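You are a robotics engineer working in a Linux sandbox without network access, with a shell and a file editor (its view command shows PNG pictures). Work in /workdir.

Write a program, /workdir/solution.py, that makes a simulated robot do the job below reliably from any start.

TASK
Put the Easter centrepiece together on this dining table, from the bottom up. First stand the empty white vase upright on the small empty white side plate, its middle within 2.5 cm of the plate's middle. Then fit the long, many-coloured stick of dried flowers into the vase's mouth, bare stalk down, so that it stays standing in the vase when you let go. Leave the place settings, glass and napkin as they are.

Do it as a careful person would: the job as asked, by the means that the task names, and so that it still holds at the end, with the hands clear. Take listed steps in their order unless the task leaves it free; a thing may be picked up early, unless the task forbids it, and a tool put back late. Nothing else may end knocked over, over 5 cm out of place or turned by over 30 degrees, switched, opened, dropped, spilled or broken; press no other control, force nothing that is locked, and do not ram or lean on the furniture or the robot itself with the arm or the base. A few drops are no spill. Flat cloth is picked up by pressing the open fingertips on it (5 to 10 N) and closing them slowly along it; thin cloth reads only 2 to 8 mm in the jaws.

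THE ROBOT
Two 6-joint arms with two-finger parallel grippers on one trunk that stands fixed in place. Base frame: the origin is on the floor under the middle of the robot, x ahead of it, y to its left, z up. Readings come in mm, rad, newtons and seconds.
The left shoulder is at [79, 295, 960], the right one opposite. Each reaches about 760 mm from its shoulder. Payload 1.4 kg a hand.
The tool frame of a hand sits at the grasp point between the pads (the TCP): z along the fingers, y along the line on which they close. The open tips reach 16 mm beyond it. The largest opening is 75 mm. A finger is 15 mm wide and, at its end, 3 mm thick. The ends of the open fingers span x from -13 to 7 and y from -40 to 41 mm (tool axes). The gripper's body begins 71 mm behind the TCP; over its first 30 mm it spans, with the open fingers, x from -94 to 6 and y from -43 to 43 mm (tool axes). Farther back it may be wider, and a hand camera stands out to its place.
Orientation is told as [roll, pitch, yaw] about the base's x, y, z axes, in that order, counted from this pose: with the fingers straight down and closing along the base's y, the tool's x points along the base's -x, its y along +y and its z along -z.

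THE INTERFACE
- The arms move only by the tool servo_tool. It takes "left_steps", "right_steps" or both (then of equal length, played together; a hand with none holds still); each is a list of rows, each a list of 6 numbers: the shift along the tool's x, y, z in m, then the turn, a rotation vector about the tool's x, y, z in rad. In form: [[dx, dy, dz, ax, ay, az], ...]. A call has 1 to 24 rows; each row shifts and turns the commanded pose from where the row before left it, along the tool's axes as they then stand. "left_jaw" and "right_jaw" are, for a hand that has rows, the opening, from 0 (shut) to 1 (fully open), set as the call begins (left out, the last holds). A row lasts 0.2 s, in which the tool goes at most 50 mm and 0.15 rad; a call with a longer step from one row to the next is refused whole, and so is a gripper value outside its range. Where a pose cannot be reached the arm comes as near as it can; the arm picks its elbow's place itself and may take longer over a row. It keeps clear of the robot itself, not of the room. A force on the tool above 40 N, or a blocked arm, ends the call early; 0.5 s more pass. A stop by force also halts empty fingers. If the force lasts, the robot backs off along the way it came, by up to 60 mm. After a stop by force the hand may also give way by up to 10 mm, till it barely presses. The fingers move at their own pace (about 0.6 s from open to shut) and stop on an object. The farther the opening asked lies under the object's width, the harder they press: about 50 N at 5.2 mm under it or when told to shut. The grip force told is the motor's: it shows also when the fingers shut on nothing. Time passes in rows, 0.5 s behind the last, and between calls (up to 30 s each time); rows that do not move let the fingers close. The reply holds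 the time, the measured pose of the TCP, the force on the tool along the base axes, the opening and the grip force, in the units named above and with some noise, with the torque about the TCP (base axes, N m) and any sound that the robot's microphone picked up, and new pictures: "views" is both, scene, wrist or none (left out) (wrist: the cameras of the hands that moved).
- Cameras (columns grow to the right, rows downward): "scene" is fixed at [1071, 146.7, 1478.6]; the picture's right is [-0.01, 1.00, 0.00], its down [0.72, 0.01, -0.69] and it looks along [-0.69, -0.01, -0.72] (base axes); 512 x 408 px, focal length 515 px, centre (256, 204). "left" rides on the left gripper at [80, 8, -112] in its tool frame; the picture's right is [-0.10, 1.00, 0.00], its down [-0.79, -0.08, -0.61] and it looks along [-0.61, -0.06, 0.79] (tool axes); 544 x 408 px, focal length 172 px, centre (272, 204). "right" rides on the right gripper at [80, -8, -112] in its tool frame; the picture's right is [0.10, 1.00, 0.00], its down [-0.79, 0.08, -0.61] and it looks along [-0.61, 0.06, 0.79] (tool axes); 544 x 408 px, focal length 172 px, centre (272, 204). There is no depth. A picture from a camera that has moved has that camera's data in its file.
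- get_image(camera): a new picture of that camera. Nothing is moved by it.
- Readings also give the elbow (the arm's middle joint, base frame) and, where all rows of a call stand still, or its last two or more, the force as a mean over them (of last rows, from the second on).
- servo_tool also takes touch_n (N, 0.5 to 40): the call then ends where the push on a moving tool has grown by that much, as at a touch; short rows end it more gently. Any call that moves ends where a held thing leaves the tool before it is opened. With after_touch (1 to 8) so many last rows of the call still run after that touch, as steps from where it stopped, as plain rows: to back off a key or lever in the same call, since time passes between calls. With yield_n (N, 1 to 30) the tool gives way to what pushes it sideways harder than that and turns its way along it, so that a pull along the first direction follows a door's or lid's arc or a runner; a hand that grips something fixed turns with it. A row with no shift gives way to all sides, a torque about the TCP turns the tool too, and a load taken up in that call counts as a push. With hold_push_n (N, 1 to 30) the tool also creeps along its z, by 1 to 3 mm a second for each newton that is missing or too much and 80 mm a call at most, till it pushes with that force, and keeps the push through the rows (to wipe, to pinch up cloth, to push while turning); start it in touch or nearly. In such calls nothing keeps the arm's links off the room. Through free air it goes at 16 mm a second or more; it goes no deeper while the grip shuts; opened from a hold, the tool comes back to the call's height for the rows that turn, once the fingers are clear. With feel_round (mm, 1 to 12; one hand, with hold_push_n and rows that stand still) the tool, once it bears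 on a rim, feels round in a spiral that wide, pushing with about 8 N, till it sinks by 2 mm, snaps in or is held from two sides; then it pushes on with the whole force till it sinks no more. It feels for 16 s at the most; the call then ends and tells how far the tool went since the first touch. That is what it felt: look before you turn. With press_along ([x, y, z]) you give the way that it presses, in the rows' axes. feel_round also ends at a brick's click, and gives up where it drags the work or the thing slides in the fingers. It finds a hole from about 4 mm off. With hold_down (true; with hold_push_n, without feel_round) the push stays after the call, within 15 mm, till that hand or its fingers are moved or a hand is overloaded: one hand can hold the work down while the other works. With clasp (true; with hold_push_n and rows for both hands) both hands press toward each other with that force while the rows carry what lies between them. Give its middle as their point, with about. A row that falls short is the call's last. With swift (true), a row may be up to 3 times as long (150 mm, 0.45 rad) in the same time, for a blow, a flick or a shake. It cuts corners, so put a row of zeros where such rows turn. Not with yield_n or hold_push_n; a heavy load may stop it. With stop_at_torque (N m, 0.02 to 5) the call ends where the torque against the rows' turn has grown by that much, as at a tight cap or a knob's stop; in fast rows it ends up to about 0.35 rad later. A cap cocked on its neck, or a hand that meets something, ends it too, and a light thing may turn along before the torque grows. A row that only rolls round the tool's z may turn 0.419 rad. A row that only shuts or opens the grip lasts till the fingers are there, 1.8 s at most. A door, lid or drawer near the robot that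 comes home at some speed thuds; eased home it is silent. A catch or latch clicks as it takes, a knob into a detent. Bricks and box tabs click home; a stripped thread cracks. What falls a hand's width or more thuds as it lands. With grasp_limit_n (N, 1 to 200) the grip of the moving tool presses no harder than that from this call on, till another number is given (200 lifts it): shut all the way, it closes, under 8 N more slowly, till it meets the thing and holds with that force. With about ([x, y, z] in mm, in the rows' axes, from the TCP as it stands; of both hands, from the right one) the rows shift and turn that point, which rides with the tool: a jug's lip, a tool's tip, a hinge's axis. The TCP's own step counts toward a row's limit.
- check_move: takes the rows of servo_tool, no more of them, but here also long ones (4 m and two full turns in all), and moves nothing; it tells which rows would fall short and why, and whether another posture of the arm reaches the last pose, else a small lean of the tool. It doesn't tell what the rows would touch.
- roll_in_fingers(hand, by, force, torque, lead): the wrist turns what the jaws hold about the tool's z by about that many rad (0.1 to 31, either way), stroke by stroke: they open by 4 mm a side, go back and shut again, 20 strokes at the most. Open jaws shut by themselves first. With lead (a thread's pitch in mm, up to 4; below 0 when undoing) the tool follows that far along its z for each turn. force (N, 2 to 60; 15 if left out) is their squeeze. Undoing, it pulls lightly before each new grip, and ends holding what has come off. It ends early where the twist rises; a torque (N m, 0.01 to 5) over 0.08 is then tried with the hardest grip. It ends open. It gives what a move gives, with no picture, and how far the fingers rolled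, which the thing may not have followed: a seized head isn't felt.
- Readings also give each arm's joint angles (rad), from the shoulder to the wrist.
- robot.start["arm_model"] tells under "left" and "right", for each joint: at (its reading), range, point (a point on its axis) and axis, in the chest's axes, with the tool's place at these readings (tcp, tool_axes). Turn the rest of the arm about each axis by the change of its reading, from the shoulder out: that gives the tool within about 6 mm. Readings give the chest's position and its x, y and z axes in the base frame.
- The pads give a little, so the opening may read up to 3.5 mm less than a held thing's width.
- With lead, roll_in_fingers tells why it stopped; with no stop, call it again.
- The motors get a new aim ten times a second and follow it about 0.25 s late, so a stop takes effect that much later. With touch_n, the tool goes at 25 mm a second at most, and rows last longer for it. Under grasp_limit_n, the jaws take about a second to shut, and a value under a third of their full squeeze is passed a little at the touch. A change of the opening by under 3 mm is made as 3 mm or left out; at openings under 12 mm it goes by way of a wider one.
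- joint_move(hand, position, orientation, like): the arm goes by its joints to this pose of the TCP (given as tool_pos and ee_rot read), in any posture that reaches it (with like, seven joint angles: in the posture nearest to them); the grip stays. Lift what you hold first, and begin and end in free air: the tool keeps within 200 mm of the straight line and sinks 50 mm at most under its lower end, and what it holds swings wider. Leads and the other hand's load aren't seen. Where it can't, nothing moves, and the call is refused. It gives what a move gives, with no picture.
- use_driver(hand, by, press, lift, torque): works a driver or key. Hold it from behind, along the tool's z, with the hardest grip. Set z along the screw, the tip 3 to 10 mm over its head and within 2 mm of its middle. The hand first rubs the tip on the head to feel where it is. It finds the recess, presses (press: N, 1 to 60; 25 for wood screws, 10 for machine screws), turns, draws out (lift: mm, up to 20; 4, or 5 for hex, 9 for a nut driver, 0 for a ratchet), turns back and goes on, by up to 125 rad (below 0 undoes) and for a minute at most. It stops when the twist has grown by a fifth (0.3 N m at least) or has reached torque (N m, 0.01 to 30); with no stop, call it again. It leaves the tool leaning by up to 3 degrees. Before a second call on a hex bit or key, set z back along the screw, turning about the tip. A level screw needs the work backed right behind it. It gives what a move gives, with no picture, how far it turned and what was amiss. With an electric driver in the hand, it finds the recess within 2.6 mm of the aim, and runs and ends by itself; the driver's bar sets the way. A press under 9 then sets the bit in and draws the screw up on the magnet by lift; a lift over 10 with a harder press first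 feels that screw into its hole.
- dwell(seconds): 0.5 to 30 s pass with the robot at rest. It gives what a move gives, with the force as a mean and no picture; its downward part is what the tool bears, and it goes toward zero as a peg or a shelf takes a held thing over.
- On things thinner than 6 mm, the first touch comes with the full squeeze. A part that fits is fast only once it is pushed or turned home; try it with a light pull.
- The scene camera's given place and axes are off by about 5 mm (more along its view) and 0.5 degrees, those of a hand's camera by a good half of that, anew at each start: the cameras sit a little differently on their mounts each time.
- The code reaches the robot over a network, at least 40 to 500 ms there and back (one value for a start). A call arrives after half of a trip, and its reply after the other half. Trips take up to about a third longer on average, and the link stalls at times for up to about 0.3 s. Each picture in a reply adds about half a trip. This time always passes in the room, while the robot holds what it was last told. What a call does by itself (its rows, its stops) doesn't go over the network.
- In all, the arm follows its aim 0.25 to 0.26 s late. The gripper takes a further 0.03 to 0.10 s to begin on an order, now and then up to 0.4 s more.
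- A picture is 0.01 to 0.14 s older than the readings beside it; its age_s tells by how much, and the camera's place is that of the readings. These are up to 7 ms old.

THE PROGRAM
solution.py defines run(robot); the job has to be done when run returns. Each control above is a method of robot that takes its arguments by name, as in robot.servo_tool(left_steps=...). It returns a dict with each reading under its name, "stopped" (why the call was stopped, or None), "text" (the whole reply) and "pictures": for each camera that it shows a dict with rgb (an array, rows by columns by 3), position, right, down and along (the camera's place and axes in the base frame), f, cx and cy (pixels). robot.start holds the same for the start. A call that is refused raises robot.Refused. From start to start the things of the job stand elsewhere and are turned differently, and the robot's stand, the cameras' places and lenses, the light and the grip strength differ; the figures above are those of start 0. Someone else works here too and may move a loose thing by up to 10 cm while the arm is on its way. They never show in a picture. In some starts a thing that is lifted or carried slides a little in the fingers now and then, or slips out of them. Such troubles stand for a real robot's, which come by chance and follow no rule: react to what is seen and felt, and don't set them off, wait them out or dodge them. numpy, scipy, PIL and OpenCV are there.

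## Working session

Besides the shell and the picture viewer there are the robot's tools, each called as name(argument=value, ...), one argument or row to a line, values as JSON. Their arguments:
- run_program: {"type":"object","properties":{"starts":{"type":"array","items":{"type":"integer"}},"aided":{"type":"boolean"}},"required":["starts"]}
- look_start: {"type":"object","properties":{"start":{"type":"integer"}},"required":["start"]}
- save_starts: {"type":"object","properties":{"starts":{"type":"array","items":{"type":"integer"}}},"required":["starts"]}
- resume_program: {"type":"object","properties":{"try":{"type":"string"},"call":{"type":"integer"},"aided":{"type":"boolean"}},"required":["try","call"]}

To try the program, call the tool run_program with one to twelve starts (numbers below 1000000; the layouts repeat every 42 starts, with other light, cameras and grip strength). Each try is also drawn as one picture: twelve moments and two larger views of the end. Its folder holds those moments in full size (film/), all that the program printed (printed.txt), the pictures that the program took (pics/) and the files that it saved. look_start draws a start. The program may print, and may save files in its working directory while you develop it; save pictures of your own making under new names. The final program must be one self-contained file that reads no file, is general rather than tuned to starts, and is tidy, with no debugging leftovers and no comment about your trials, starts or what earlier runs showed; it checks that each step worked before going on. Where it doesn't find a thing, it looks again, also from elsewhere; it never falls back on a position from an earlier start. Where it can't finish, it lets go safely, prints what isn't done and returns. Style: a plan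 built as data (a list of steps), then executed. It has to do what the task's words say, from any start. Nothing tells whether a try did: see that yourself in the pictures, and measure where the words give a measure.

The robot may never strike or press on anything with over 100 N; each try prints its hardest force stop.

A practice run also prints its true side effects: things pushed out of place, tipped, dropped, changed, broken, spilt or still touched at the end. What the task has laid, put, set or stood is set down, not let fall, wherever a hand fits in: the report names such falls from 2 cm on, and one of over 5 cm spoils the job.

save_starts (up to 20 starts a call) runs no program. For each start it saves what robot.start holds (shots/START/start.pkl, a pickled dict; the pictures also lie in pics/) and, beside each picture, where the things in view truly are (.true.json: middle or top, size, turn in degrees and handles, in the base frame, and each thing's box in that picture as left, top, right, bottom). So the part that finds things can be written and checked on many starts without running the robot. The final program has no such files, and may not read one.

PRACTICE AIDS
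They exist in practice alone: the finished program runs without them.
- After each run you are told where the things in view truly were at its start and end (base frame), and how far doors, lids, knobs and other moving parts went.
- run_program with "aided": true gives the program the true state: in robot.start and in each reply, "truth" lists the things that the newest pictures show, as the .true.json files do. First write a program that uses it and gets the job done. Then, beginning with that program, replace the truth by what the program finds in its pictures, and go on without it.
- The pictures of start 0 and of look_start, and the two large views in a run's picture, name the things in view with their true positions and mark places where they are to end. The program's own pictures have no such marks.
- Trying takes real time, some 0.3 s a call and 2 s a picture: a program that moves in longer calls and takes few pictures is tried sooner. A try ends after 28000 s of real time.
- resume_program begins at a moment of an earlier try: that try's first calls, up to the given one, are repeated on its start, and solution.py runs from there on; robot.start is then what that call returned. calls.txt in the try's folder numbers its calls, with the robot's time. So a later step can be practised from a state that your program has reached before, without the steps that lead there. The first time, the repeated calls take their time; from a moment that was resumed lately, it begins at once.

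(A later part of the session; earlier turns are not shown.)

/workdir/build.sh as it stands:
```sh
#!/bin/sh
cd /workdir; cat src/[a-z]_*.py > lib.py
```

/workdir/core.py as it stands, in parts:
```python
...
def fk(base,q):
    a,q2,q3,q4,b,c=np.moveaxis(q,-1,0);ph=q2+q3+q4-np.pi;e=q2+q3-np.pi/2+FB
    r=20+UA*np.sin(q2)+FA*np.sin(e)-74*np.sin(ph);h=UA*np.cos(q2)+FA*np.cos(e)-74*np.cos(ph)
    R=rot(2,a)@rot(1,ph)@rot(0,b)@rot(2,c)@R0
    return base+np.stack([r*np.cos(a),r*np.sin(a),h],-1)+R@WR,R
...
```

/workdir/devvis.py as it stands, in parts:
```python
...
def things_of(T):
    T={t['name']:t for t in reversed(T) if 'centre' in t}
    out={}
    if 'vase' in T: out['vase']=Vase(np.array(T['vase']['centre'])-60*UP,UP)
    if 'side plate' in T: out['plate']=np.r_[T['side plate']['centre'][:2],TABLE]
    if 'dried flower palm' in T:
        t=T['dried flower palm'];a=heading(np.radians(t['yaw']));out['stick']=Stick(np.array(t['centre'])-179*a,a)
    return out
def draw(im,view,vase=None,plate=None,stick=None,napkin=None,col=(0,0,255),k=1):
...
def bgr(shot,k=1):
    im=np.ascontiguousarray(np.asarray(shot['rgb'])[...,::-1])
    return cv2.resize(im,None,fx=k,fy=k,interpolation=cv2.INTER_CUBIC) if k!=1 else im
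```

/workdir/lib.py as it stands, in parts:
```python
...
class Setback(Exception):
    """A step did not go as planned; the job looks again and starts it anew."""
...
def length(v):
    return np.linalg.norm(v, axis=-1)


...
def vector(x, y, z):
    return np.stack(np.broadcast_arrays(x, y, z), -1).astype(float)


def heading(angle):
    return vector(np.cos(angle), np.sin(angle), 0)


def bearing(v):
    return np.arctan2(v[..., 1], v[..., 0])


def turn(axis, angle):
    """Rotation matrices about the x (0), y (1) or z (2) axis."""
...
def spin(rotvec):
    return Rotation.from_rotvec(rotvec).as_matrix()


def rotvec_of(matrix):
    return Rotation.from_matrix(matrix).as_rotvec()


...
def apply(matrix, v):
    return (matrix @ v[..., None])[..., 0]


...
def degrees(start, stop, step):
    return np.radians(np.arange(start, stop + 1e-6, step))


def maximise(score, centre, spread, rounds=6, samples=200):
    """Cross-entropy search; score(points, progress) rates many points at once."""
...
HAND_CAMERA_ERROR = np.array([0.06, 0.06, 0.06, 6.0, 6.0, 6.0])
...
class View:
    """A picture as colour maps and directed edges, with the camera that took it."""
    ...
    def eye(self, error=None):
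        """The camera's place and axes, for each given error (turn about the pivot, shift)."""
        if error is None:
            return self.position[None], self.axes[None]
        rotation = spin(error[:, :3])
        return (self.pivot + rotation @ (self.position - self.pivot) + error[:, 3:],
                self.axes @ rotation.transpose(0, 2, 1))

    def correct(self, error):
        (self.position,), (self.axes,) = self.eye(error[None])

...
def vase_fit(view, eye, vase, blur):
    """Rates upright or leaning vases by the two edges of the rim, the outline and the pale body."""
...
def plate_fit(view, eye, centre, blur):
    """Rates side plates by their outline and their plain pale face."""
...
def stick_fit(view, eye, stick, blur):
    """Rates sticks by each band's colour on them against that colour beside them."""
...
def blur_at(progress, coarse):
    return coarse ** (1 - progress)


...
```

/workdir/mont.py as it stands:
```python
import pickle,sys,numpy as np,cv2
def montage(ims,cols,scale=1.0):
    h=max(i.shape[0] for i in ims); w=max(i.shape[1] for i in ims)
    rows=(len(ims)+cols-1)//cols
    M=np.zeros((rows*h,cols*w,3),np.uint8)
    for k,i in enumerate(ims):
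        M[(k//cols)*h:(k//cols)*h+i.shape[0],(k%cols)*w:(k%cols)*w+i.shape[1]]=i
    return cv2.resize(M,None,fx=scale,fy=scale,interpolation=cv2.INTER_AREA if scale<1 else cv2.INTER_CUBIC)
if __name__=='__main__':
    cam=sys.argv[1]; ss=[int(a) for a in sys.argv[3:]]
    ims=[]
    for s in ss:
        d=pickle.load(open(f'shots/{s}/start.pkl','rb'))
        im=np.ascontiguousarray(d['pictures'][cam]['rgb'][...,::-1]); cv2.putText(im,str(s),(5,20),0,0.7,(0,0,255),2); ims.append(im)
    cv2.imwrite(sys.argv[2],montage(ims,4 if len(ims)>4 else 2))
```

View /workdir/v/c.png

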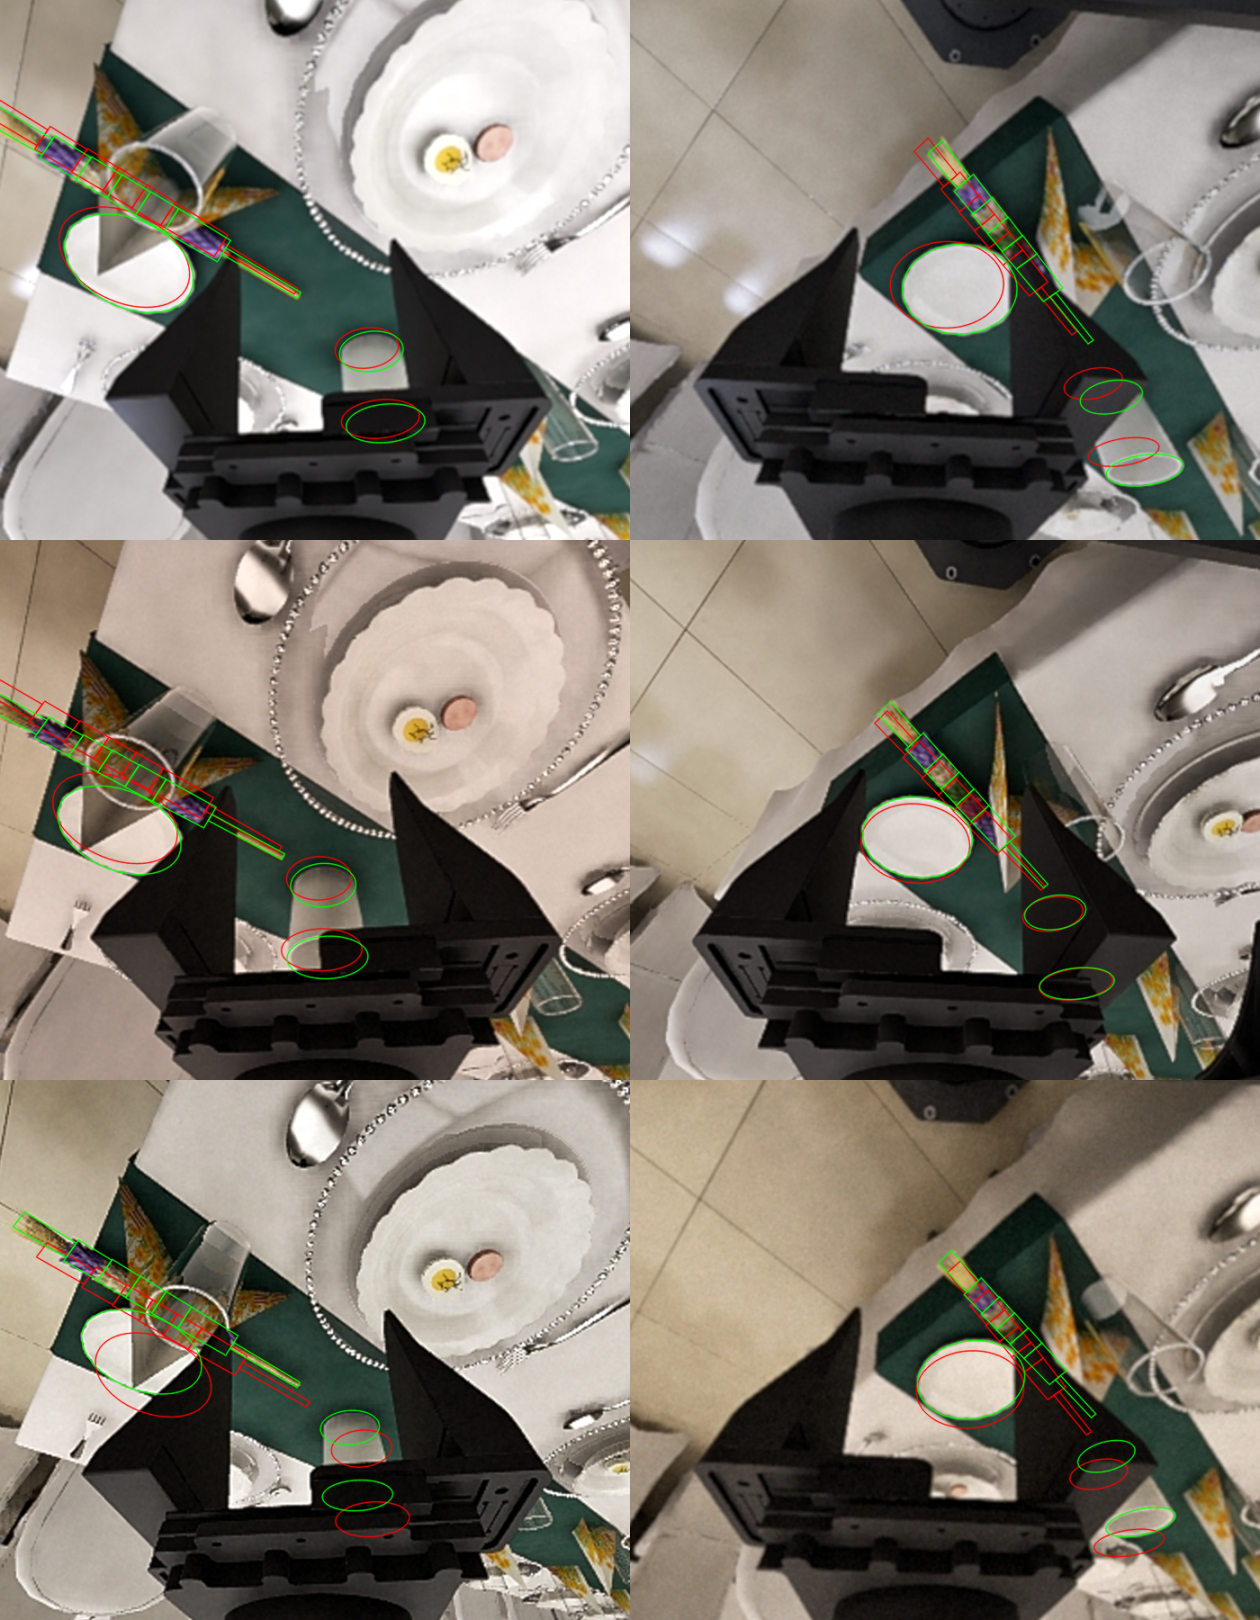

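```bash
cd /workdir && cat > src/c_kinematics.py <<'E'


# ---------------------------------------------------------------- kinematics

BASES = {"left": np.array([60.0, 300.0, 960.0]), "right": np.array([60.0, -300.0, 960.0])}
FINGERS_DOWN = np.diag([-1.0, 1.0, -1.0])
SHOULDER, UPPER_ARM, FOREARM, WRIST = 20.0, 264.0, np.hypot(245, 60), 74.0
ELBOW_BEND = np.arctan2(245, 60) - np.pi / 2
WRIST_TO_TCP = np.array([44.0, 0.0, 166.3])
JOINT_LOW = np.array([-2.5, -1.536, 0.035, -1.536, -1.536, -2.059])
JOINT_HIGH = np.array([2.5, 2.059, 3.054, 1.536, 1.536, 2.059])

Pose = namedtuple("Pose", "position rotation")


def inverse(base, pose):
    """The joint angles for each pose, and how far they are from the arm's limits (below 0: out of reach)."""
    wrist = pose.position - pose.rotation @ WRIST_TO_TCP - base
    pan = bearing(wrist)
    m = turn(2, -pan) @ pose.rotation @ FINGERS_DOWN
    pitch = np.arctan2(m[..., 0, 2], m[..., 2, 2])
    out = length(wrist[..., :2]) - SHOULDER + WRIST * np.sin(pitch)
    up = wrist[..., 2] + WRIST * np.cos(pitch)
    span = np.hypot(out, up)
    bend = np.arccos(np.clip((span ** 2 - UPPER_ARM ** 2 - FOREARM ** 2) / (2 * UPPER_ARM * FOREARM), -1, 1))
    shoulder = np.arctan2(out, up) - np.arctan2(FOREARM * np.sin(bend), UPPER_ARM + FOREARM * np.cos(bend))
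    elbow = bend - ELBOW_BEND
    joints = np.stack([pan, shoulder, elbow, pitch - shoulder - elbow + np.pi,
                       np.arcsin(np.clip(-m[..., 1, 2], -1, 1)), np.arctan2(m[..., 1, 0], m[..., 1, 1])], -1)
    return joints, np.minimum(joint_margin(joints), (UPPER_ARM + FOREARM - span) / 100)


def joint_margin(joints):
    return np.minimum(joints - JOINT_LOW, JOINT_HIGH - joints).min(-1)


def skeleton(base, joints):
    """The places of shoulder, elbow, the forearm's end and the wrist, and the tool's pose."""
    pan, shoulder, elbow, flex, side, roll = np.moveaxis(joints, -1, 0)
    places = [base + SHOULDER * heading(pan)]
    for size, lean in ((UPPER_ARM, shoulder), (FOREARM, shoulder + elbow + ELBOW_BEND),
                       (WRIST, shoulder + elbow + flex)):
        places.append(places[-1] + size * vector(np.sin(lean) * np.cos(pan), np.sin(lean) * np.sin(pan), np.cos(lean)))
    rotation = turn(2, pan) @ turn(1, shoulder + elbow + flex - np.pi) @ turn(0, side) @ turn(2, roll) @ FINGERS_DOWN
    return places, Pose(places[-1] + rotation @ WRIST_TO_TCP, rotation)


def forward(base, joints):
    return skeleton(base, joints)[1]
E
cat > src/e_motion.py <<'E'


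# -------------------------------------------------------------------- motion

FULL_OPENING = 75.0
JOINT_FRICTION = np.radians([0.15, 0.5, 0.4, 0.6, 0.25, 0.25])
JOINT_STIFFNESS = np.array([80.0, 80.0, 40.0, 10.0, 10.0, 10.0])
STILL = [0.0] * 6


class Arm:
    """One arm. Its commands lead the wanted joint angles by friction, load and what the readings showed."""

    def __init__(self, robot, side):
        self.robot, self.side, self.base = robot, side, BASES[side]
        self.reply = robot.start
        self.weight, self.load_point = 0.0, np.zeros(3)
        self.lead = np.zeros(6)
        self.take_up_reading()

    def read(self, name):
        return self.reply[f"{self.side}_{name}"]

    def read_pose(self):
        return Pose(np.array(self.read("tool_pos"), float),
                    Rotation.from_euler("xyz", self.read("ee_rot")).as_matrix() @ FINGERS_DOWN)

    def joints(self):
        return inverse(self.base, self.read_pose())[0]

    def take_up_reading(self):
        self.command, self.aim = self.read_pose(), self.joints()
        self.trim = np.zeros(6)

    def sag(self, joints):
        pose = forward(self.base, joints + np.vstack([np.zeros(6), 1e-3 * np.eye(6)]))
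        heights = (pose.position + pose.rotation @ self.load_point)[:, 2]
        return self.weight * (heights[1:] - heights[0]) / JOINT_STIFFNESS

    def rows_to(self, joints, pace):
        self.lead = np.clip(self.lead + 2 * (joints - self.aim), -JOINT_FRICTION, JOINT_FRICTION)
        self.aim = joints
        goal = forward(self.base, joints + self.lead + self.trim + self.sag(joints))
        shift, twist = goal.position - self.command.position, rotvec_of(self.command.rotation.T @ goal.rotation)
        count = int(np.ceil(max(length(shift) / min(pace, 48), length(twist) / min(pace / 250, 0.14), 1e-6)))
        rows = [[*map(float, (self.command.rotation @ spin(twist * k / count)).T @ shift / count / 1000),
                 *map(float, twist / count)] for k in range(count)]
        self.command = goal
        return rows

    def send(self, rows, opening=None, **options):
        if opening is not None:
            options[f"{self.side}_jaw"] = opening / FULL_OPENING
        for k in range(0, len(rows), 24):
            self.reply = self.robot.servo_tool(**{f"{self.side}_steps": rows[k:k + 24]}, **options)
            if self.reply["stopped"]:
                self.take_up_reading()
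                raise Setback(self.reply["stopped"])

    def follow(self, path, pace=35, **options):
        self.send([row for joints in path for row in self.rows_to(joints, pace)], **options)
E
sh build.sh
cat > solution.py <<'E'
import sys,pickle; sys.path.insert(0,'/workdir')
from lib import *
np.set_printoptions(precision=2,suppress=True,linewidth=170)
def rpy(r,p,y): return Rotation.from_euler('xyz',np.radians([r,p,y])).as_matrix()@FINGERS_DOWN
def run(robot):
    L,R=Arm(robot,'left'),Arm(robot,'right');log=[]
    def go(a,p,rot,pic=True):
        q,m=inverse(a.base,Pose(np.array(p,float),rpy(*rot)))
        if m<0.03: print('skip',p,rot,m);return
        q0=a.aim;n=int(np.abs(q-q0).max()/0.07)+1
        a.follow(np.linspace(q0,q,n+1)[1:]);d=a.joints()-q
        print(a.side,p,rot,'dq',np.degrees(d),'dir',np.sign(a.lead).astype(int),np.round(a.read_pose().position-p,1))
        if pic:
            r=robot.get_image(camera=a.side);log.append((a.side,a.read_pose(),r['pictures'][a.side],r['truth'],a.lead.copy()))
    go(R,(260,-350,1020),(0,-15,0),False)
    for p,rot in (((480,200,1020),(0,-30,0)),((600,200,1000),(0,-45,0)),((680,200,980),(0,-60,-10)),((560,50,1000),(0,-45,-50)),((520,-50,1020),(0,-45,-70)),((450,100,1010),(0,-25,-90)),((400,50,1000),(0,-15,-135)),((450,50,1020),(-20,-10,30)),((520,120,1020),(-20,-20,30)),((480,200,1020),(0,-30,0))):
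        go(L,p,rot)
    pickle.dump((robot.start['truth'],log),open('log.pkl','wb'))
E
python3 -c "
from lib import *
import core
rng=np.random.default_rng(0);q=rng.uniform(JOINT_LOW+.3,JOINT_HIGH-.3,(5,6));q[:,1]=abs(q[:,1])*.5
P=forward(BASES['left'],q);print(np.abs(P.position-core.fk(BASES['left'],q)[0]).max(),np.abs(inverse(BASES['left'],P)[0]-q).max(1))"
```

```text
1.1368683772161603e-13 [6.28318531e+00 2.22044605e-16 5.55111512e-16 6.28318531e+00
 6.66133815e-16]
```

run_program(
  starts=[2,7,48],
  aided=true,
)

```text
start 2: the program ran to its end; ended at 30 s after 18 calls; force stops 0; side effects: none; picture: runs/009_start2/film.png
truly, at the start (base frame, mm): vase middle [691.0, 288.0, 820.0], turned 146.0 degrees; side plate middle [488.0, 7.0, 768.0], turned 135.0 degrees; dried flower palm middle [429.0, 82.0, 775.0], turned -135.0 degrees; tall glass middle [352.0, 146.0, 828.0], turned 135.0 degrees; folded daffodil napkin middle [374.0, 115.0, 837.0], turned -133.0 degrees; soup spoon middle [206.0, 294.0, 766.0], turned -42.0 degrees; boiled egg half middle [395.0, 380.0, 777.0], turned 39.0 degrees; soup plate middle [382.0, 393.0, 784.0], turned 126.0 degrees; glass charger plate middle [382.0, 396.0, 770.0], turned -154.0 degrees; sausage slice middle [386.0, 424.0, 773.0], turned 135.0 degrees; fork middle [490.0, 569.0, 766.0], turned -48.0 degrees
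truly, at the end (base frame, mm): vase middle [691.0, 288.0, 820.0], turned 146.0 degrees; side plate middle [488.0, 7.0, 768.0], turned 135.0 degrees; dried flower palm middle [429.0, 82.0, 775.0], turned -135.0 degrees; vase top [691.0, 288.0, 766.0], turned 146.0 degrees; folded daffodil napkin middle [374.0, 115.0, 837.0], turned -133.0 degrees; tall glass middle [352.0, 146.0, 828.0], turned 135.0 degrees; boiled egg half middle [395.0, 380.0, 777.0], turned 39.0 degrees; soup plate middle [382.0, 393.0, 784.0], turned 126.0 degrees; glass charger plate middle [382.0, 396.0, 770.0], turned -154.0 degrees; sausage slice middle [386.0, 424.0, 773.0], turned 135.0 degrees; soup spoon middle [206.0, 294.0, 766.0], turned -42.0 degrees; fork middle [490.0, 569.0, 766.0], turned -48.0 degrees; sausage slice middle [794.0, 14.0, 773.0], turned 135.0 degrees
right (260, -350, 1020) (0, -15, 0) dq [-0.09  0.03 -0.28 -0.32 -0.1   0.16] dir [-1 -1  1 -1  1  1] [ 2.1 -1.3  1.3]
left (480, 200, 1020) (0, -30, 0) dq [ 0.09  0.33 -0.58  0.17  0.03  0.02] dir [-1  1 -1 -1  1  1] [1.7 0.3 0.7]
left (600, 200, 1000) (0, -45, 0) dq [ 0.06 -0.1   0.16 -0.42 -0.22 -0.1 ] dir [ 1  1 -1 -1  1 -1] [ 0.9 -0.2  0.8]
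left (680, 200, 980) (0, -60, -10) dq [-0.16 -0.47  0.49 -0.24  0.23  0.04] dir [ 1  1  1 -1 -1 -1] [-1.2 -0.9  2. ]
left (560, 50, 1000) (0, -45, -50) dq [ 0.2   0.3   0.23  0.2  -0.16 -0.11] dir [-1 -1 -1  1 -1 -1] [-0.4  1.9 -4.7]
skip (520, -50, 1020) (0, -45, -70) 0.0025445147985612947
left (450, 100, 1010) (0, -25, -90) dq [-0.04 -0.18 -0.02  0.44  0.04  0.15] dir [-1 -1 -1  1 -1 -1] [-2.   0.6  1.2]
skip (400, 50, 1000) (0, -15, -135) -0.16149853090167765
left (450, 50, 1020) (-20, -10, 30) dq [ 0.1  -0.26  0.92 -0.7  -0.16 -0.04] dir [-1 -1  1 -1  1  1] [ 0.   0.4 -2.1]
left (520, 120, 1020) (-20, -20, 30) dq [-0.02 -0.56  1.21 -0.92 -0.03  0.15] dir [ 1  1 -1 -1  1 -1] [-0.4 -0.2 -0.9]
left (480, 200, 1020) (0, -30, 0) dq [-0.01 -0.42  0.79 -0.84 -0.09  0.1 ] dir [ 1 -1  1 -1  1 -1] [ 0.2 -0.5 -0.4]

start 7: the program ran to its end; ended at 29 s after 18 calls; force stops 0; side effects: none; picture: runs/009_start7/film.png
truly, at the start (base frame, mm): vase middle [654.0, 189.0, 820.0], turned -152.0 degrees; side plate middle [488.0, -64.0, 768.0], turned 135.0 degrees; dried flower palm middle [429.0, 12.0, 775.0], turned -135.0 degrees; tall glass middle [352.0, 76.0, 828.0], turned 135.0 degrees; soup spoon middle [206.0, 223.0, 766.0], turned -42.0 degrees; folded daffodil napkin middle [374.0, 45.0, 837.0], turned -133.0 degrees; boiled egg half middle [395.0, 309.0, 777.0], turned 39.0 degrees; soup plate middle [382.0, 322.0, 784.0], turned 126.0 degrees; glass charger plate middle [382.0, 325.0, 770.0], turned -154.0 degrees; sausage slice middle [386.0, 353.0, 773.0], turned 135.0 degrees
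truly, at the end (base frame, mm): vase middle [654.0, 189.0, 820.0], turned -152.0 degrees; side plate middle [488.0, -64.0, 768.0], turned 135.0 degrees; dried flower palm middle [429.0, 12.0, 775.0], turned -135.0 degrees; vase top [654.0, 189.0, 766.0], turned -152.0 degrees; tall glass middle [352.0, 76.0, 828.0], turned 135.0 degrees; boiled egg half middle [395.0, 309.0, 777.0], turned 39.0 degrees; folded daffodil napkin middle [374.0, 45.0, 837.0], turned -133.0 degrees; soup plate middle [382.0, 322.0, 784.0], turned 126.0 degrees; glass charger plate middle [382.0, 325.0, 770.0], turned -154.0 degrees; sausage slice middle [386.0, 353.0, 773.0], turned 135.0 degrees; soup spoon middle [206.0, 223.0, 766.0], turned -42.0 degrees; fork middle [490.0, 498.0, 766.0], turned -48.0 degrees
right (260, -350, 1020) (0, -15, 0) dq [-0.09 -0.19  0.17 -0.18 -0.05  0.07] dir [-1 -1  1 -1  1  1] [-0.1 -0.5 -0.1]
left (480, 200, 1020) (0, -30, 0) dq [-0.26  0.21 -0.34 -0.04  0.17  0.  ] dir [ 1  1 -1 -1  1 -1] [ 1.1 -1.8  0.5]
left (600, 200, 1000) (0, -45, 0) dq [-0.1  -0.07 -0.05 -0.06  0.18  0.12] dir [ 1  1 -1 -1  1 -1] [ 0.2 -0.6  1.2]
left (680, 200, 980) (0, -60, -10) dq [-0.17 -0.17  0.15 -0.26  0.24 -0.15] dir [ 1  1  1 -1 -1 -1] [ 0.  -1.1  1.5]
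left (560, 50, 1000) (0, -45, -50) dq [-0.04  0.34 -0.22  0.43  0.28  0.07] dir [-1 -1 -1  1 -1 -1] [-0.4  0.6 -2.9]
skip (520, -50, 1020) (0, -45, -70) 0.0025445147985612947
left (450, 100, 1010) (0, -25, -90) dq [ 0.01  0.33 -0.29  0.44 -0.07  0.26] dir [-1 -1 -1  1 -1 -1] [-0.9  0.2 -1.2]
skip (400, 50, 1000) (0, -15, -135) -0.16149853090167765
left (450, 50, 1020) (-20, -10, 30) dq [ 0.01  0.24  0.14 -0.3   0.17 -0.15] dir [-1 -1  1 -1  1  1] [ 1.2  0.1 -2.4]
left (520, 120, 1020) (-20, -20, 30) dq [-0.   -0.35  0.61 -0.8   0.07  0.03] dir [ 1  1 -1 -1  1 -1] [ 1.1 -0.2  0.6]
left (480, 200, 1020) (0, -30, 0) dq [-0.07  0.08  0.27 -0.41 -0.13  0.05] dir [ 1 -1  1 -1  1 -1] [ 0.6 -1.1 -1.6]

start 48: the program ran to its end; ended at 28 s after 18 calls; force stops 0; side effects: none; picture: runs/009_start48/film.png
truly, at the start (base frame, mm): vase middle [726.0, 18.0, 820.0], turned -8.0 degrees; side plate middle [350.0, -40.0, 768.0], turned 90.0 degrees; dried flower palm middle [362.0, 55.0, 775.0], turned -180.0 degrees; vase top [726.0, 18.0, 766.0], turned -8.0 degrees; folded daffodil napkin middle [346.0, 117.0, 837.0], turned -178.0 degrees; tall glass middle [353.0, 155.0, 828.0], turned 90.0 degrees; fork middle [348.0, -318.0, 766.0], turned 92.0 degrees; soup spoon middle [353.0, 362.0, 766.0], turned -87.0 degrees; soup plate middle [551.0, -271.0, 784.0], turned -115.0 degrees; glass charger plate middle [550.0, -270.0, 770.0], turned 73.0 degrees; boiled egg half middle [549.0, -291.0, 777.0], turned -2.0 degrees; sausage slice middle [571.0, -252.0, 773.0], turned 90.0 degrees; boiled egg half middle [548.0, 289.0, 777.0], turned -6.0 degrees; soup plate middle [547.0, 308.0, 784.0], turned 81.0 degrees; glass charger plate middle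 [550.0, 310.0, 770.0], turned 161.0 degrees; sausage slice middle [573.0, 326.0, 773.0], turned 90.0 degrees
truly, at the end (base frame, mm): vase middle [726.0, 18.0, 820.0], turned -8.0 degrees; side plate middle [350.0, -40.0, 768.0], turned 90.0 degrees; dried flower palm middle [362.0, 55.0, 775.0], turned -180.0 degrees; vase top [726.0, 18.0, 766.0], turned -8.0 degrees; tall glass middle [353.0, 155.0, 828.0], turned 90.0 degrees; boiled egg half middle [548.0, 289.0, 777.0], turned -6.0 degrees; folded daffodil napkin middle [346.0, 117.0, 837.0], turned -178.0 degrees; soup plate middle [547.0, 308.0, 784.0], turned 81.0 degrees; glass charger plate middle [550.0, 310.0, 770.0], turned 161.0 degrees; sausage slice middle [573.0, 326.0, 773.0], turned 90.0 degrees; fork middle [348.0, -318.0, 766.0], turned 92.0 degrees; soup spoon middle [353.0, 362.0, 766.0], turned -87.0 degrees; fork middle [749.0, 356.0, 766.0], turned -93.0 degrees; boiled egg half middle [549.0, -291.0, 777.0], turned -2.0 degrees; soup plate middle [551.0, -271.0, 784.0], turned -115.0 degrees; glass charger plate middle [550.0, -270.0, 770.0], turned 73.0 degrees
right (260, -350, 1020) (0, -15, 0) dq [-0.07  0.   -0.22 -0.18 -0.16 -0.12] dir [-1 -1  1 -1  1  1] [ 1.3 -1.   1.1]
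left (480, 200, 1020) (0, -30, 0) dq [ 0.14 -0.34  0.29 -0.13 -0.44 -0.15] dir [ 1  1 -1 -1  1 -1] [-0.8  0.1  0.9]
left (600, 200, 1000) (0, -45, 0) dq [ 0.07 -0.09 -0.36  0.1  -0.15  0.26] dir [ 1  1 -1 -1  1 -1] [ 0.8 -0.1  3. ]
left (680, 200, 980) (0, -60, -10) dq [ 0.15 -0.04  0.15 -0.04 -0.2  -0.12] dir [ 1  1  1 -1 -1 -1] [-0.2  1.2 -0.6]
left (560, 50, 1000) (0, -45, -50) dq [ 0.02 -0.24  1.39 -0.51  0.06 -0.07] dir [-1 -1 -1  1 -1 -1] [-2.1  1.3 -5.8]
skip (520, -50, 1020) (0, -45, -70) 0.0025445147985612947
left (450, 100, 1010) (0, -25, -90) dq [ 0.02  0.13 -0.21 -3.93  0.01 -0.02] dir [-1 -1 -1  1 -1 -1] [15.9 -6.7  2.4]
skip (400, 50, 1000) (0, -15, -135) -0.16149853090167765
left (450, 50, 1020) (-20, -10, 30) dq [ 0.02  0.34  0.08 -0.1  -0.23 -0.11] dir [-1 -1  1 -1  1  1] [ 0.1 -0.6 -2.8]
left (520, 120, 1020) (-20, -20, 30) dq [-0.04  0.05 -0.04 -0.49 -0.04  0.01] dir [ 1  1 -1 -1  1 -1] [ 1.8 -1.1  0.5]
left (480, 200, 1020) (0, -30, 0) dq [-0.17  0.29 -0.11 -0.18  0.12  0.  ] dir [ 1 -1  1 -1  1 -1] [ 1.1 -1.3 -1.2]
```

```bash
cd /workdir && cat > t9.py <<'E'
import pickle,sys,glob
from devvis import *
from mont import montage
np.set_printoptions(precision=1,suppress=True,linewidth=170)
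for run in sorted(glob.glob('runs/009_*')):
    T,log=pickle.load(open(run+'/log.pkl','rb'));T=things_of(T);ims=[];print(run)
    for side,pose,shot,_,lead in log:
        v=View(shot,pose.position)
        def parts(e,b): 
            eye=v.eye(e);return np.array([vase_fit(v,eye,T['vase'],b),plate_fit(v,eye,T['plate'],b),stick_fit(v,eye,T['stick'],b)])
        e,r=maximise(lambda e,p:parts(e,blur_at(p,8)).sum(0)-0.01*((e/HAND_CAMERA_ERROR)**2).sum(1),np.zeros(6),HAND_CAMERA_ERROR*.8,rounds=20,samples=500)
        print(f" base {np.degrees(e[:3])} {e[3:]}   tool {np.degrees(pose.rotation.T@e[:3])} {pose.rotation.T@e[3:]} {(100*parts(e[None],1)[:,0]).astype(int)} q",np.round(inverse(BASES[side],pose)[0],2).tolist())
        im=bgr(shot,1);draw(im,v,**T);v.correct(e);draw(im,v,**T,col=(0,255,0));ims.append(im)
    cv2.imwrite(f'v/c_{run[-2:]}.png',montage(ims,3,1))
E
python3 t9.py; python3 -c "
import pickle,numpy as np
for s in (0,2,7,48,6,30): print(s,np.round(pickle.load(open(f'/workdir/shots/{s}/start.pkl','rb'))['arm_model']['left']['range'],2).tolist())"; ls v
```

```text
runs/009_start2
 base [-1.4 -4.6  2.5] [-2.5 -0.4 11.7]   tool [-0.  -4.6 -2.9] [ -3.7  -0.4 -11.4] [65 62 23] q [-0.26, 0.33, 1.32, 0.98, 0.13, 0.23]
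 base [-2.5 -3.7  2.6] [-3.3 -0.9 17.1]   tool [-0.1 -3.7 -3.6] [ -9.9  -0.9 -14.4] [62 20  0] q [-0.22, 0.56, 1.18, 0.62, 0.15, 0.15]
 base [ 0.3 -3.2 -1.6] [ 3.  -2.6  7.1]   tool [ 1.  -3.1  1.6] [-7.8 -2.  -0.6] [38 20  0] q [-0.16, 0.7, 1.21, 0.19, -0.01, -0.01]
 base [-3.8 -3.2  0.5] [3.8 0.5 5. ]   tool [-0.3 -5.  -0.3] [-5.   3.2 -2.2] [25 43  0] q [-0.39, 0.67, 1.01, 0.75, -0.34, -0.36]
 base [-0.9 -4.8  2. ] [ 1.9 -3.   2.7]   tool [-5.2 -0.9  0.3] [-3.8  1.8 -1.2] [25 86 51] q [-0.41, 0.61, 0.9, 1.46, -0.4, -1.12]
 base [-1.8 -3.4  2.6] [-0.2 -2.5  6.1]   tool [ 2.8 -3.  -2.2] [ 0.3 -4.1 -5.1] [30 92 66] q [-0.47, 0.51, 1.08, 1.17, -0.05, 0.98]
 base [-1.2 -3.2  2.8] [ 1.9 -2.9 10.1]   tool [ 1.5 -3.3 -2.6] [-3.7 -6.6 -7.7] [56 50 24] q [-0.31, 0.57, 0.99, 1.09, 0.01, 0.78]
 base [-1.5 -4.7  2.3] [-5.1 -2.4 12.6]   tool [ 0.1 -4.7 -2.8] [ -2.   -2.4 -13.4] [67 59 23] q [-0.26, 0.31, 1.35, 0.97, 0.13, 0.23]
runs/009_start48
 base [3.  9.9 0.7] [ 1.6  5.8 -2.6]   tool [-2.9  9.9  0.8] [-0.   5.8  3. ] [45 42 31] q [-0.26, 0.31, 1.34, 0.98, 0.12, 0.22]
 base [ 2.8  9.3 -1.8] [ -8.1   8.5 -13.8]   tool [-0.8  9.3  3.2] [15.4  8.6  3.9] [63 20  0] q [-0.22, 0.56, 1.17, 0.63, 0.15, 0.16]
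 base [ 4.4  9.9 -2.9] [ -4.9   8.6 -16.7]   tool [ 1.2 10.5  3.8] [17.6  7.6  2.8] [52 20  0] q [-0.15, 0.7, 1.2, 0.19, -0.02, -0.01]
 base [ 4.4 10.   0.4] [ -7.7   8.3 -20.3]   tool [ 3.1  9.8 -3.7] [22.3 -0.5  6.6] [61 44  9] q [-0.39, 0.66, 1.03, 0.74, -0.33, -0.35]
 base [4.  8.6 0.9] [-9.6  7.1 -6.9]   tool [ 7.4  4.  -4.4] [  9.2 -10.    2.5] [65 69 62] q [-0.41, 0.61, 0.89, 1.38, -0.4, -1.12]
 base [6.3 9.9 1.6] [-3.7  5.5 -5. ]   tool [-10.5   5.2  -1.7] [1.3 7.8 2.3] [45 57 57] q [-0.47, 0.52, 1.06, 1.18, -0.05, 0.97]
 base [ 2.9 11.1  0.2] [-8.5  7.2 -5.7]   tool [-7.7  8.6 -0.4] [ 5.5 11.2  0.1] [64 20 22] q [-0.31, 0.58, 0.96, 1.1, 0.01, 0.77]
 base [3.3 9.6 0.9] [ 0.5  4.  -4. ]   tool [-3.3  9.6  0.9] [1.6 4.  3.7] [44 38 32] q [-0.26, 0.32, 1.33, 0.98, 0.13, 0.23]
runs/009_start7
 base [-1.9  0.5  5.2] [-1.9 -2.9  5.5]   tool [-1.   0.5 -5.5] [-1.1 -2.9 -5.8] [68 61 30] q [-0.27, 0.32, 1.33, 0.98, 0.13, 0.23]
 base [-2.5  1.7 -0.8] [-0.2  1.   5.1]   tool [ 2.3  1.7 -1.2] [-3.5  1.  -3.7] [61 20  0] q [-0.22, 0.56, 1.17, 0.63, 0.16, 0.16]
 base [-3.4  0.4  0.6] [-3.3 -5.2 -0.1]   tool [ 1.2 -0.2 -3.3] [ 1.3 -5.7 -2. ] [45 20  0] q [-0.16, 0.7, 1.2, 0.19, -0.01, -0.01]
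 base [-1.8  2.8  4.6] [-2.2  3.2 -0.6]   tool [-0.8  0.4 -5.6] [ 3.2  0.4 -2.2] [35 60  0] q [-0.39, 0.67, 1.0, 0.75, -0.33, -0.35]
 base [1.2 2.3 5.3] [-2.   3.9  2. ]   tool [-0.1  1.1 -5.8] [ 2.7 -2.  -3.5] [34 83 53] q [-0.41, 0.62, 0.89, 1.46, -0.4, -1.12]
 base [-1.1  0.5  5.4] [1.1 3.  0.6]   tool [-0.2 -0.9 -5.4] [-2.5  1.9 -0.8] [56 83 56] q [-0.47, 0.52, 1.06, 1.18, -0.05, 0.97]
 base [-2.1  1.2  4.8] [-0.   0.5  6.3]   tool [-0.5  0.2 -5.4] [-2.4 -1.6 -5.6] [76 38 22] q [-0.31, 0.57, 0.98, 1.09, 0.01, 0.77]
 base [-2.1  0.4  4.7] [-1.6 -0.9  4.5]   tool [-0.5  0.3 -5.1] [-0.9 -1.  -4.7] [74 57 32] q [-0.26, 0.32, 1.34, 0.97, 0.13, 0.23]
0 [[-2.58, 3.02], [-1.54, 2.06], [0.0, 0.0], [0.03, 3.05], [-1.54, 1.54], [0.03, 3.11], [-2.06, 2.06]]
2 [[-2.58, 3.02], [-1.54, 2.06], [0.0, 0.0], [0.03, 3.05], [-1.54, 1.54], [0.03, 3.11], [-2.06, 2.06]]
7 [[-2.58, 3.02], [-1.54, 2.06], [0.0, 0.0], [0.03, 3.05], [-1.54, 1.54], [0.03, 3.11], [-2.06, 2.06]]
48 [[-2.58, 3.02], [-1.54, 2.06], [0.0, 0.0], [0.03, 3.05], [-1.54, 1.54], [0.03, 3.11], [-2.06, 2.06]]
6 [[-2.58, 3.02], [-1.54, 2.06], [0.0, 0.0], [0.03, 3.05], [-1.54, 1.54], [0.03, 3.11], [-2.06, 2.06]]
30 [[-2.58, 3.02], [-1.54, 2.06], [0.0, 0.0], [0.03, 3.05], [-1.54, 1.54], [0.03, 3.11], [-2.06, 2.06]]
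a.png
b.png
c.png
c_48.png
c_t2.png
c_t7.png
```

View /workdir/v/c_48.png

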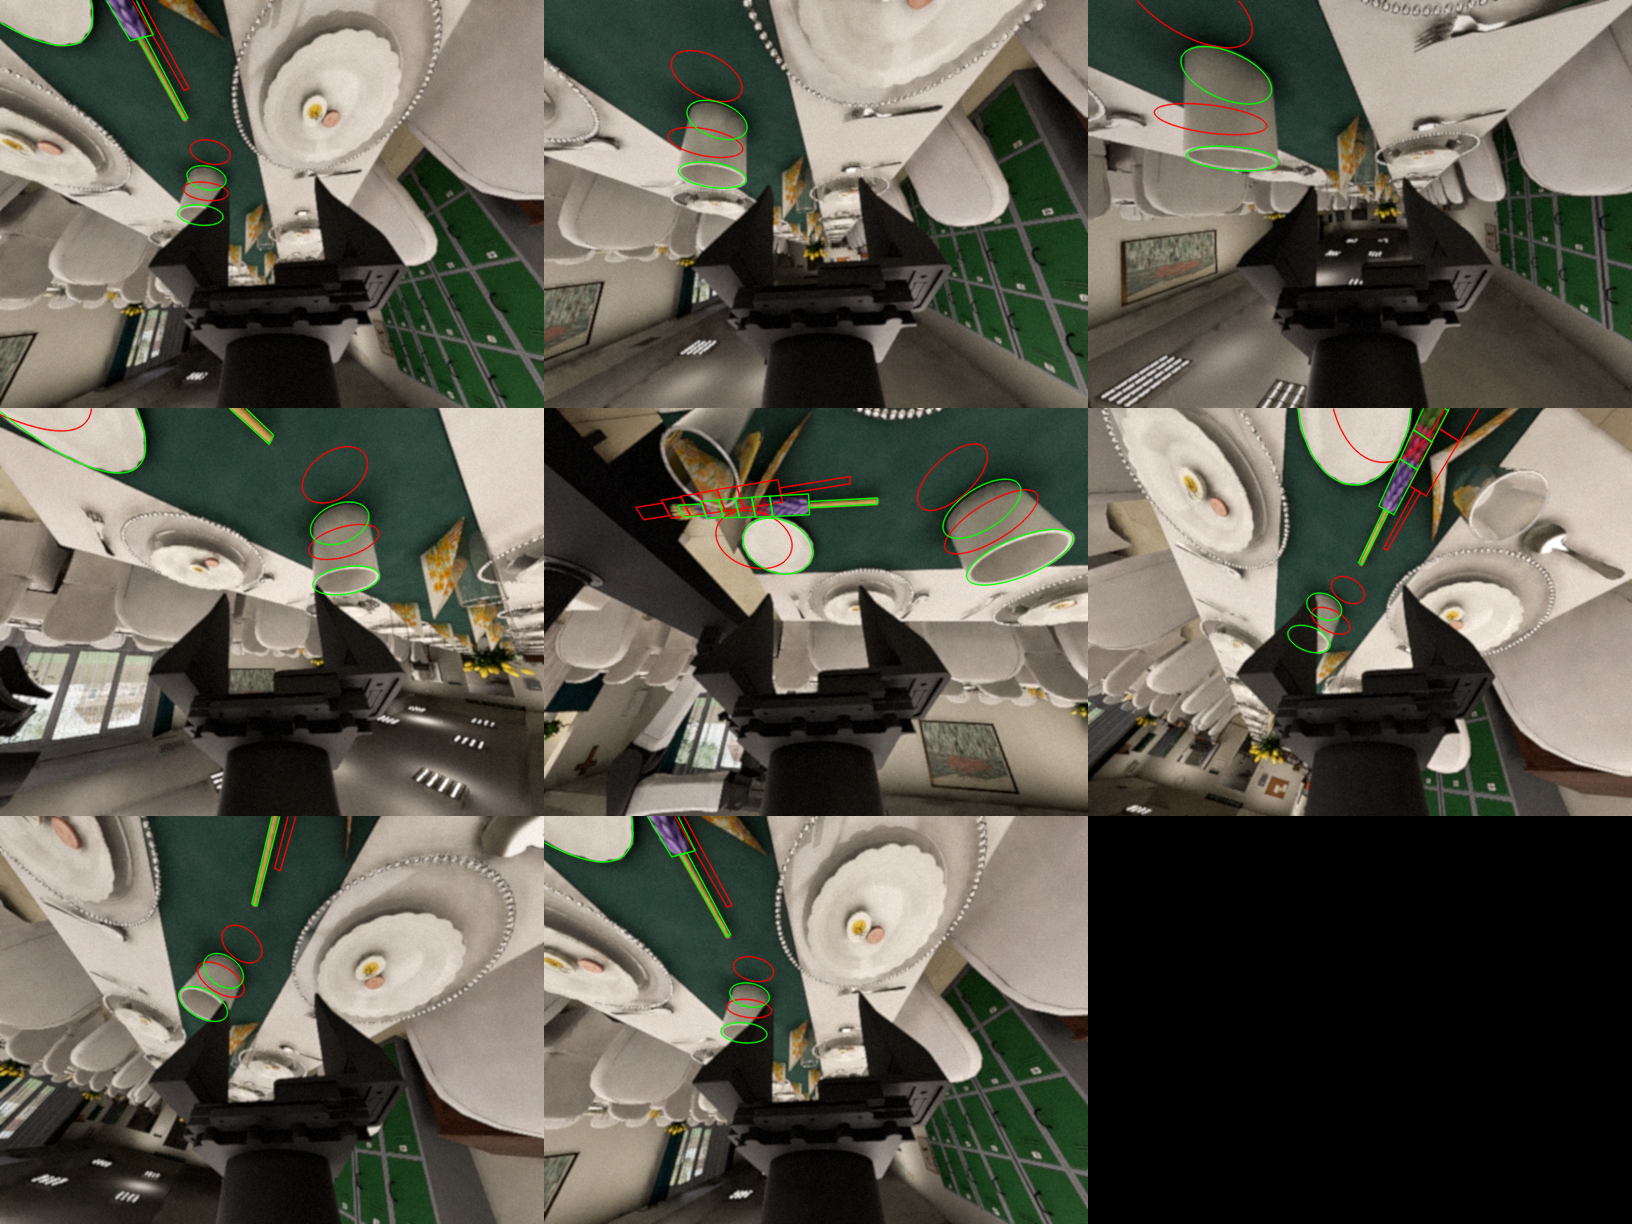

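```bash
cd /workdir && cat > t10.py <<'E'
import pickle,sys,glob
from devvis import *
from mont import montage
np.set_printoptions(precision=1,suppress=True,linewidth=170)
def eye_for(v,side,pose,x):
    q=inverse(BASES[side],pose)[0];P=forward(BASES[side],q+x[:,:6])
    M=P.rotation@spin(x[:,9:12])@pose.rotation.T
    return P.position+apply(P.rotation,x[:,6:9])+M@(v.position-pose.position), v.axes@M.transpose(0,2,1)
for run in sorted(glob.glob('runs/009_*')):
    T,log=pickle.load(open(run+'/log.pkl','rb'));T=things_of(T);ims=[];print(run)
    V=[View(shot,pose.position) for side,pose,shot,_,lead in log]
    sig=np.r_[[.1]*6,[2.]*3,[.005]*3]
    def parts(x,b):
        out=[]
        for v,(side,pose,*_) in zip(V,log):
            eye=eye_for(v,side,pose,x);out.append([vase_fit(v,eye,T['vase'],b),plate_fit(v,eye,T['plate'],b),stick_fit(v,eye,T['stick'],b)])
        return np.array(out)
    q0=inverse(BASES['left'],log[0][1])[0];J=(forward(BASES['left'],q0+1e-4*np.eye(6)).position-log[0][1].position).T/1e-4
    C=np.linalg.inv(np.eye(6)/.07**2+J.T@J/8**2);F=np.eye(12)*sig;F[:6,:6]=np.linalg.cholesky(C)
    z,r=maximise(lambda z,p:parts(z@F.T,blur_at(p,12)).sum((0,1))-0.02*(z**2).sum(1),np.zeros(12),np.ones(12)*1.3,rounds=40,samples=400);x=F@z
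    print('dq',np.degrees(x[:6]),'mount',x[6:9],np.degrees(x[9:]),'z',z)
    for k,(v,(side,pose,*_)) in enumerate(zip(V,log)):
        P=forward(BASES[side],inverse(BASES[side],pose)[0]+x[:6])
        print('   ',(100*parts(x[None],1)[k,:,0]).astype(int),P.position-pose.position,np.degrees(rotvec_of(P.rotation@pose.rotation.T)))
E
time python3 t10.py
```

```text
runs/009_start2
dq [-0.2 -1.5  1.3 -3.3  0.6  2.6] mount [ 2.8  3.9 -5. ] [-0.2 -0.1 -0.1] z [-0.1 -0.8 -0.3 -1.4  0.2  0.8  1.4  2.  -2.5 -0.8 -0.2 -0.4]
    [45 58 23] [ 7.  -3.7  8.6] [-1.8 -3.6  2.3]
    [51 20  0] [ 5.7 -3.5 13.6] [-2.3 -3.5  2. ]
    [38 20  0] [ 3.5 -3.1 17.2] [-2.5 -3.2  1.5]
    [25 39  0] [ 4.7 -4.2 12.9] [-2.1 -2.   2. ]
    [25 68 48] [ 6.1 -3.4  6.4] [-0.9 -2.4  2.3]
    [29 81 68] [ 7.6 -5.1  9.1] [-2.  -2.8  2.4]
    [56 46 25] [ 8.  -4.1 10.8] [-1.8 -3.2  2.3]
    [45 51 22] [ 6.9 -3.6  8.6] [-1.8 -3.5  2.3]
runs/009_start48
dq [-0.2  2.9 -2.1  7.2  0.4  1.3] mount [-1.9  3.2 -4.6] [-0.2 -0.2 -0.1] z [-0.1  1.5  0.8  3.5 -0.1  0.1 -1.   1.6 -2.3 -0.8 -0.7 -0.3]
    [38 21 30] [-19.2   3.9 -16.8] [1.8 7.7 1.2]
    [48 20  0] [-17.7   2.4 -28. ] [1.1 7.8 1.1]
    [54 20  0] [-14.4   0.5 -36.7] [0.4 8.1 0.9]
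    [47 42  5] [-18.6   6.2 -27.2] [2.8 8.  1.1]
    [58 63 61] [-21.4   8.7 -14.9] [3.5 7.8 1.1]
    [44 34 45] [-18.    8.3 -17.2] [3.6 7.2 1.2]
    [35 20 15] [-19.3   5.2 -20.8] [2.3 7.7 1.2]
    [39 22 29] [-19.3   4.  -16.8] [1.8 7.6 1.2]
runs/009_start7
dq [ 0.1  0.8 -1.5  1.3  0.7  5.4] mount [ 1. -0. -4.] [-0.  0. -0.] z [ 0.1  0.4 -0.4  0.   0.4  1.3  0.5 -0.  -2.  -0.1  0.  -0.1]
    [63 55 31] [ 1.3 -1.4  1.5] [-2.   0.3  5.1]
    [51 20  0] [ 1.3 -1.2  0.4] [-3.2  0.4  4.4]
    [38 20  0] [ 1.3 -1.1 -0.7] [-4.2  1.3  3.4]
    [32 47  0] [-1.3 -0.2 -0.3] [-1.7  3.2  4.4]
    [32 70 53] [-3.4  2.7  0.7] [0.9 2.5 5.1]
    [56 61 52] [ 3.5 -0.9  1.7] [-0.8  1.3  5.4]
    [67 40 22] [ 2.7 -0.6  1.5] [-1.7  1.   5.2]
    [67 57 32] [ 1.3 -1.4  1.6] [-1.9  0.4  5.1]
real	0m18.835s
user	0m17.820s
sys	0m0.998s
```

```bash
cd /workdir && cat > t10.py <<'E'
import pickle,sys,glob
from devvis import *
from mont import montage
np.set_printoptions(precision=1,suppress=True,linewidth=170)
# x: pan,pitch,side,roll (rotation only) | base shift 3 | mount shift 3 | small joint offsets 6 (position only) 
def eye_for(v,side,pose,x):
    q=inverse(BASES[side],pose)[0];d=np.zeros((len(x),6));d[:,[0,3,4,5]]=x[:,:4]
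    Rt=forward(BASES[side],q+d).rotation@spin(x[:,16:19]);p=forward(BASES[side],q+x[:,10:16]).position+x[:,4:7]
    M=Rt@pose.rotation.T
    return p+apply(Rt,x[:,7:10])+M@(v.position-pose.position), v.axes@M.transpose(0,2,1)
for run in sorted(glob.glob('runs/009_*')):
    T,log=pickle.load(open(run+'/log.pkl','rb'));T=things_of(T);ims=[];print(run)
    V=[View(shot,pose.position) for side,pose,shot,_,lead in log]
    def parts(x,b):
        out=[]
        for v,(side,pose,*_) in zip(V,log):
            eye=eye_for(v,side,pose,x);out.append([vase_fit(v,eye,T['vase'],b),plate_fit(v,eye,T['plate'],b),stick_fit(v,eye,T['stick'],b)])
        return np.array(out)
    z=np.zeros(19)
    for name,sig in (('rot+shift',np.r_[.03,.08,.05,.05,[5]*3,[1e-3]*3,[1e-6]*6,[1e-6]*3]),('+mount',np.r_[.03,.08,.05,.05,[5]*3,[3]*3,[1e-6]*6,[.005]*3]),('+joints',np.r_[.03,.08,.05,.05,[5]*3,[3]*3,[.02]*6,[.005]*3])):
        first=name=='rot+shift';z[7:] *= 0 if name=='+mount' else 1
        if name=='+joints': z[10:16]=0
        z,r=maximise(lambda z,p:parts(z*sig,blur_at(p,12 if first else 2)).sum((0,1))-0.02*(z**2).sum(1),z,np.ones(19)*(1 if first else .4),rounds=30,samples=400);x=z*sig
        print(name,round(r,2),'rot',np.degrees(x[:4]),'shift',x[4:7],'mount',x[7:10],np.degrees(x[16:]),'dq',np.degrees(x[10:16]))
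        print('   ',(100*parts(x[None],1)[:,:,0]).astype(int).tolist())
E
time python3 t10.py
```

```text
runs/009_start2
rot+shift 8.29 rot [ 1.5 -4.3  0.2  1. ] shift [-1.7 -0.9 12.9] mount [ 0. -0.  0.] [ 0. -0. -0.] dq [ 0. -0. -0.  0. -0. -0.]
    [[64, 55, 23], [52, 20, 0], [34, 20, 0], [25, 40, 0], [25, 32, 33], [25, 67, 68], [47, 46, 25], [58, 56, 23]]
+mount 8.68 rot [-0.5 -4.1  1.1  2.7] shift [ 2.5 -3.8 12.4] mount [ 1.   4.7 -1.9] [-0.   0.3  0. ] dq [-0.  0. -0.  0. -0.  0.]
    [[65, 59, 23], [49, 20, 0], [22, 20, 0], [25, 38, 0], [25, 67, 47], [26, 78, 67], [56, 46, 24], [56, 51, 23]]
+joints 8.98 rot [-0.6 -4.8  1.2  2.7] shift [-1.4 -4.4  4.1] mount [ 2.2  3.2 -1.7] [-0.   0.4  0. ] dq [ 0.2 -0.7 -0.5 -0.2 -0.1 -1.2]
    [[65, 56, 23], [51, 20, 0], [37, 20, 0], [25, 39, 0], [25, 69, 49], [24, 78, 67], [53, 45, 24], [59, 55, 23]]
runs/009_start48
rot+shift 5.16 rot [ 0.4 11.4 -0.6  0.6] shift [ -3.7   7.4 -13.6] mount [0. 0. 0.] [ 0. -0.  0.] dq [ 0.  0.  0. -0. -0. -0.]
    [[27, 19, 29], [31, 20, 0], [2, 20, 0], [35, 19, -2], [22, 49, 47], [18, 32, 19], [41, 20, 20], [25, 19, 29]]
+mount 5.53 rot [ 0.  12.4 -0.   0.5] shift [ -0.4   4.3 -15. ] mount [-2.6  0.6 -4. ] [ 0.  -0.2 -0. ] dq [-0. -0.  0.  0.  0.  0.]
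    [[29, 21, 30], [26, 20, 0], [0, 20, 0], [21, 19, -3], [20, 63, 52], [23, 50, 53], [35, 20, 10], [25, 21, 30]]
+joints 7.59 rot [ 0.6  7.8 -1.3  0.3] shift [1.  8.8 2. ] mount [-5.1 -1.3 -7.1] [-0.3 -0.3 -0.3] dq [-0.5  1.7  2.3  2.7  0.8 -0.8]
    [[37, 22, 31], [50, 20, 0], [49, 20, 0], [50, 44, 7], [51, 76, 63], [41, 54, 53], [26, 20, 8], [36, 22, 30]]
runs/009_start7
rot+shift 8.64 rot [-2.3 -0.2  1.6  7.1] shift [-0.8  0.6 -0.4] mount [ 0.  0. -0.] [ 0.  0. -0.] dq [-0. -0.  0. -0. -0. -0.]
    [[58, 43, 30], [49, 20, 0], [34, 20, 0], [26, 40, 0], [26, 81, 44], [44, 56, 52], [54, 40, 21], [60, 43, 31]]
+mount 9.71 rot [-0.3  1.   0.9  5.7] shift [ 4.4  1.5 -2.8] mount [ 0.5 -3.5 -7. ] [ 0.1 -0.1 -0. ] dq [ 0. -0.  0.  0. -0.  0.]
    [[63, 54, 30], [55, 20, 0], [41, 20, 0], [31, 47, 0], [33, 78, 51], [57, 69, 54], [69, 40, 21], [68, 55, 31]]
+joints 9.81 rot [-0.1  1.1  0.9  5.4] shift [ 4.4 -1.1 -1.1] mount [ 0.5 -3.7 -6.8] [ 0.  -0.1 -0.2] dq [ 0.   0.3 -0.4  0.6  0.7  0.2]
    [[66, 55, 30], [55, 20, 0], [39, 20, 0], [33, 49, 0], [33, 78, 51], [56, 71, 53], [72, 40, 21], [69, 55, 31]]
real	0m33.929s
user	0m32.751s
sys	0m1.066s
```

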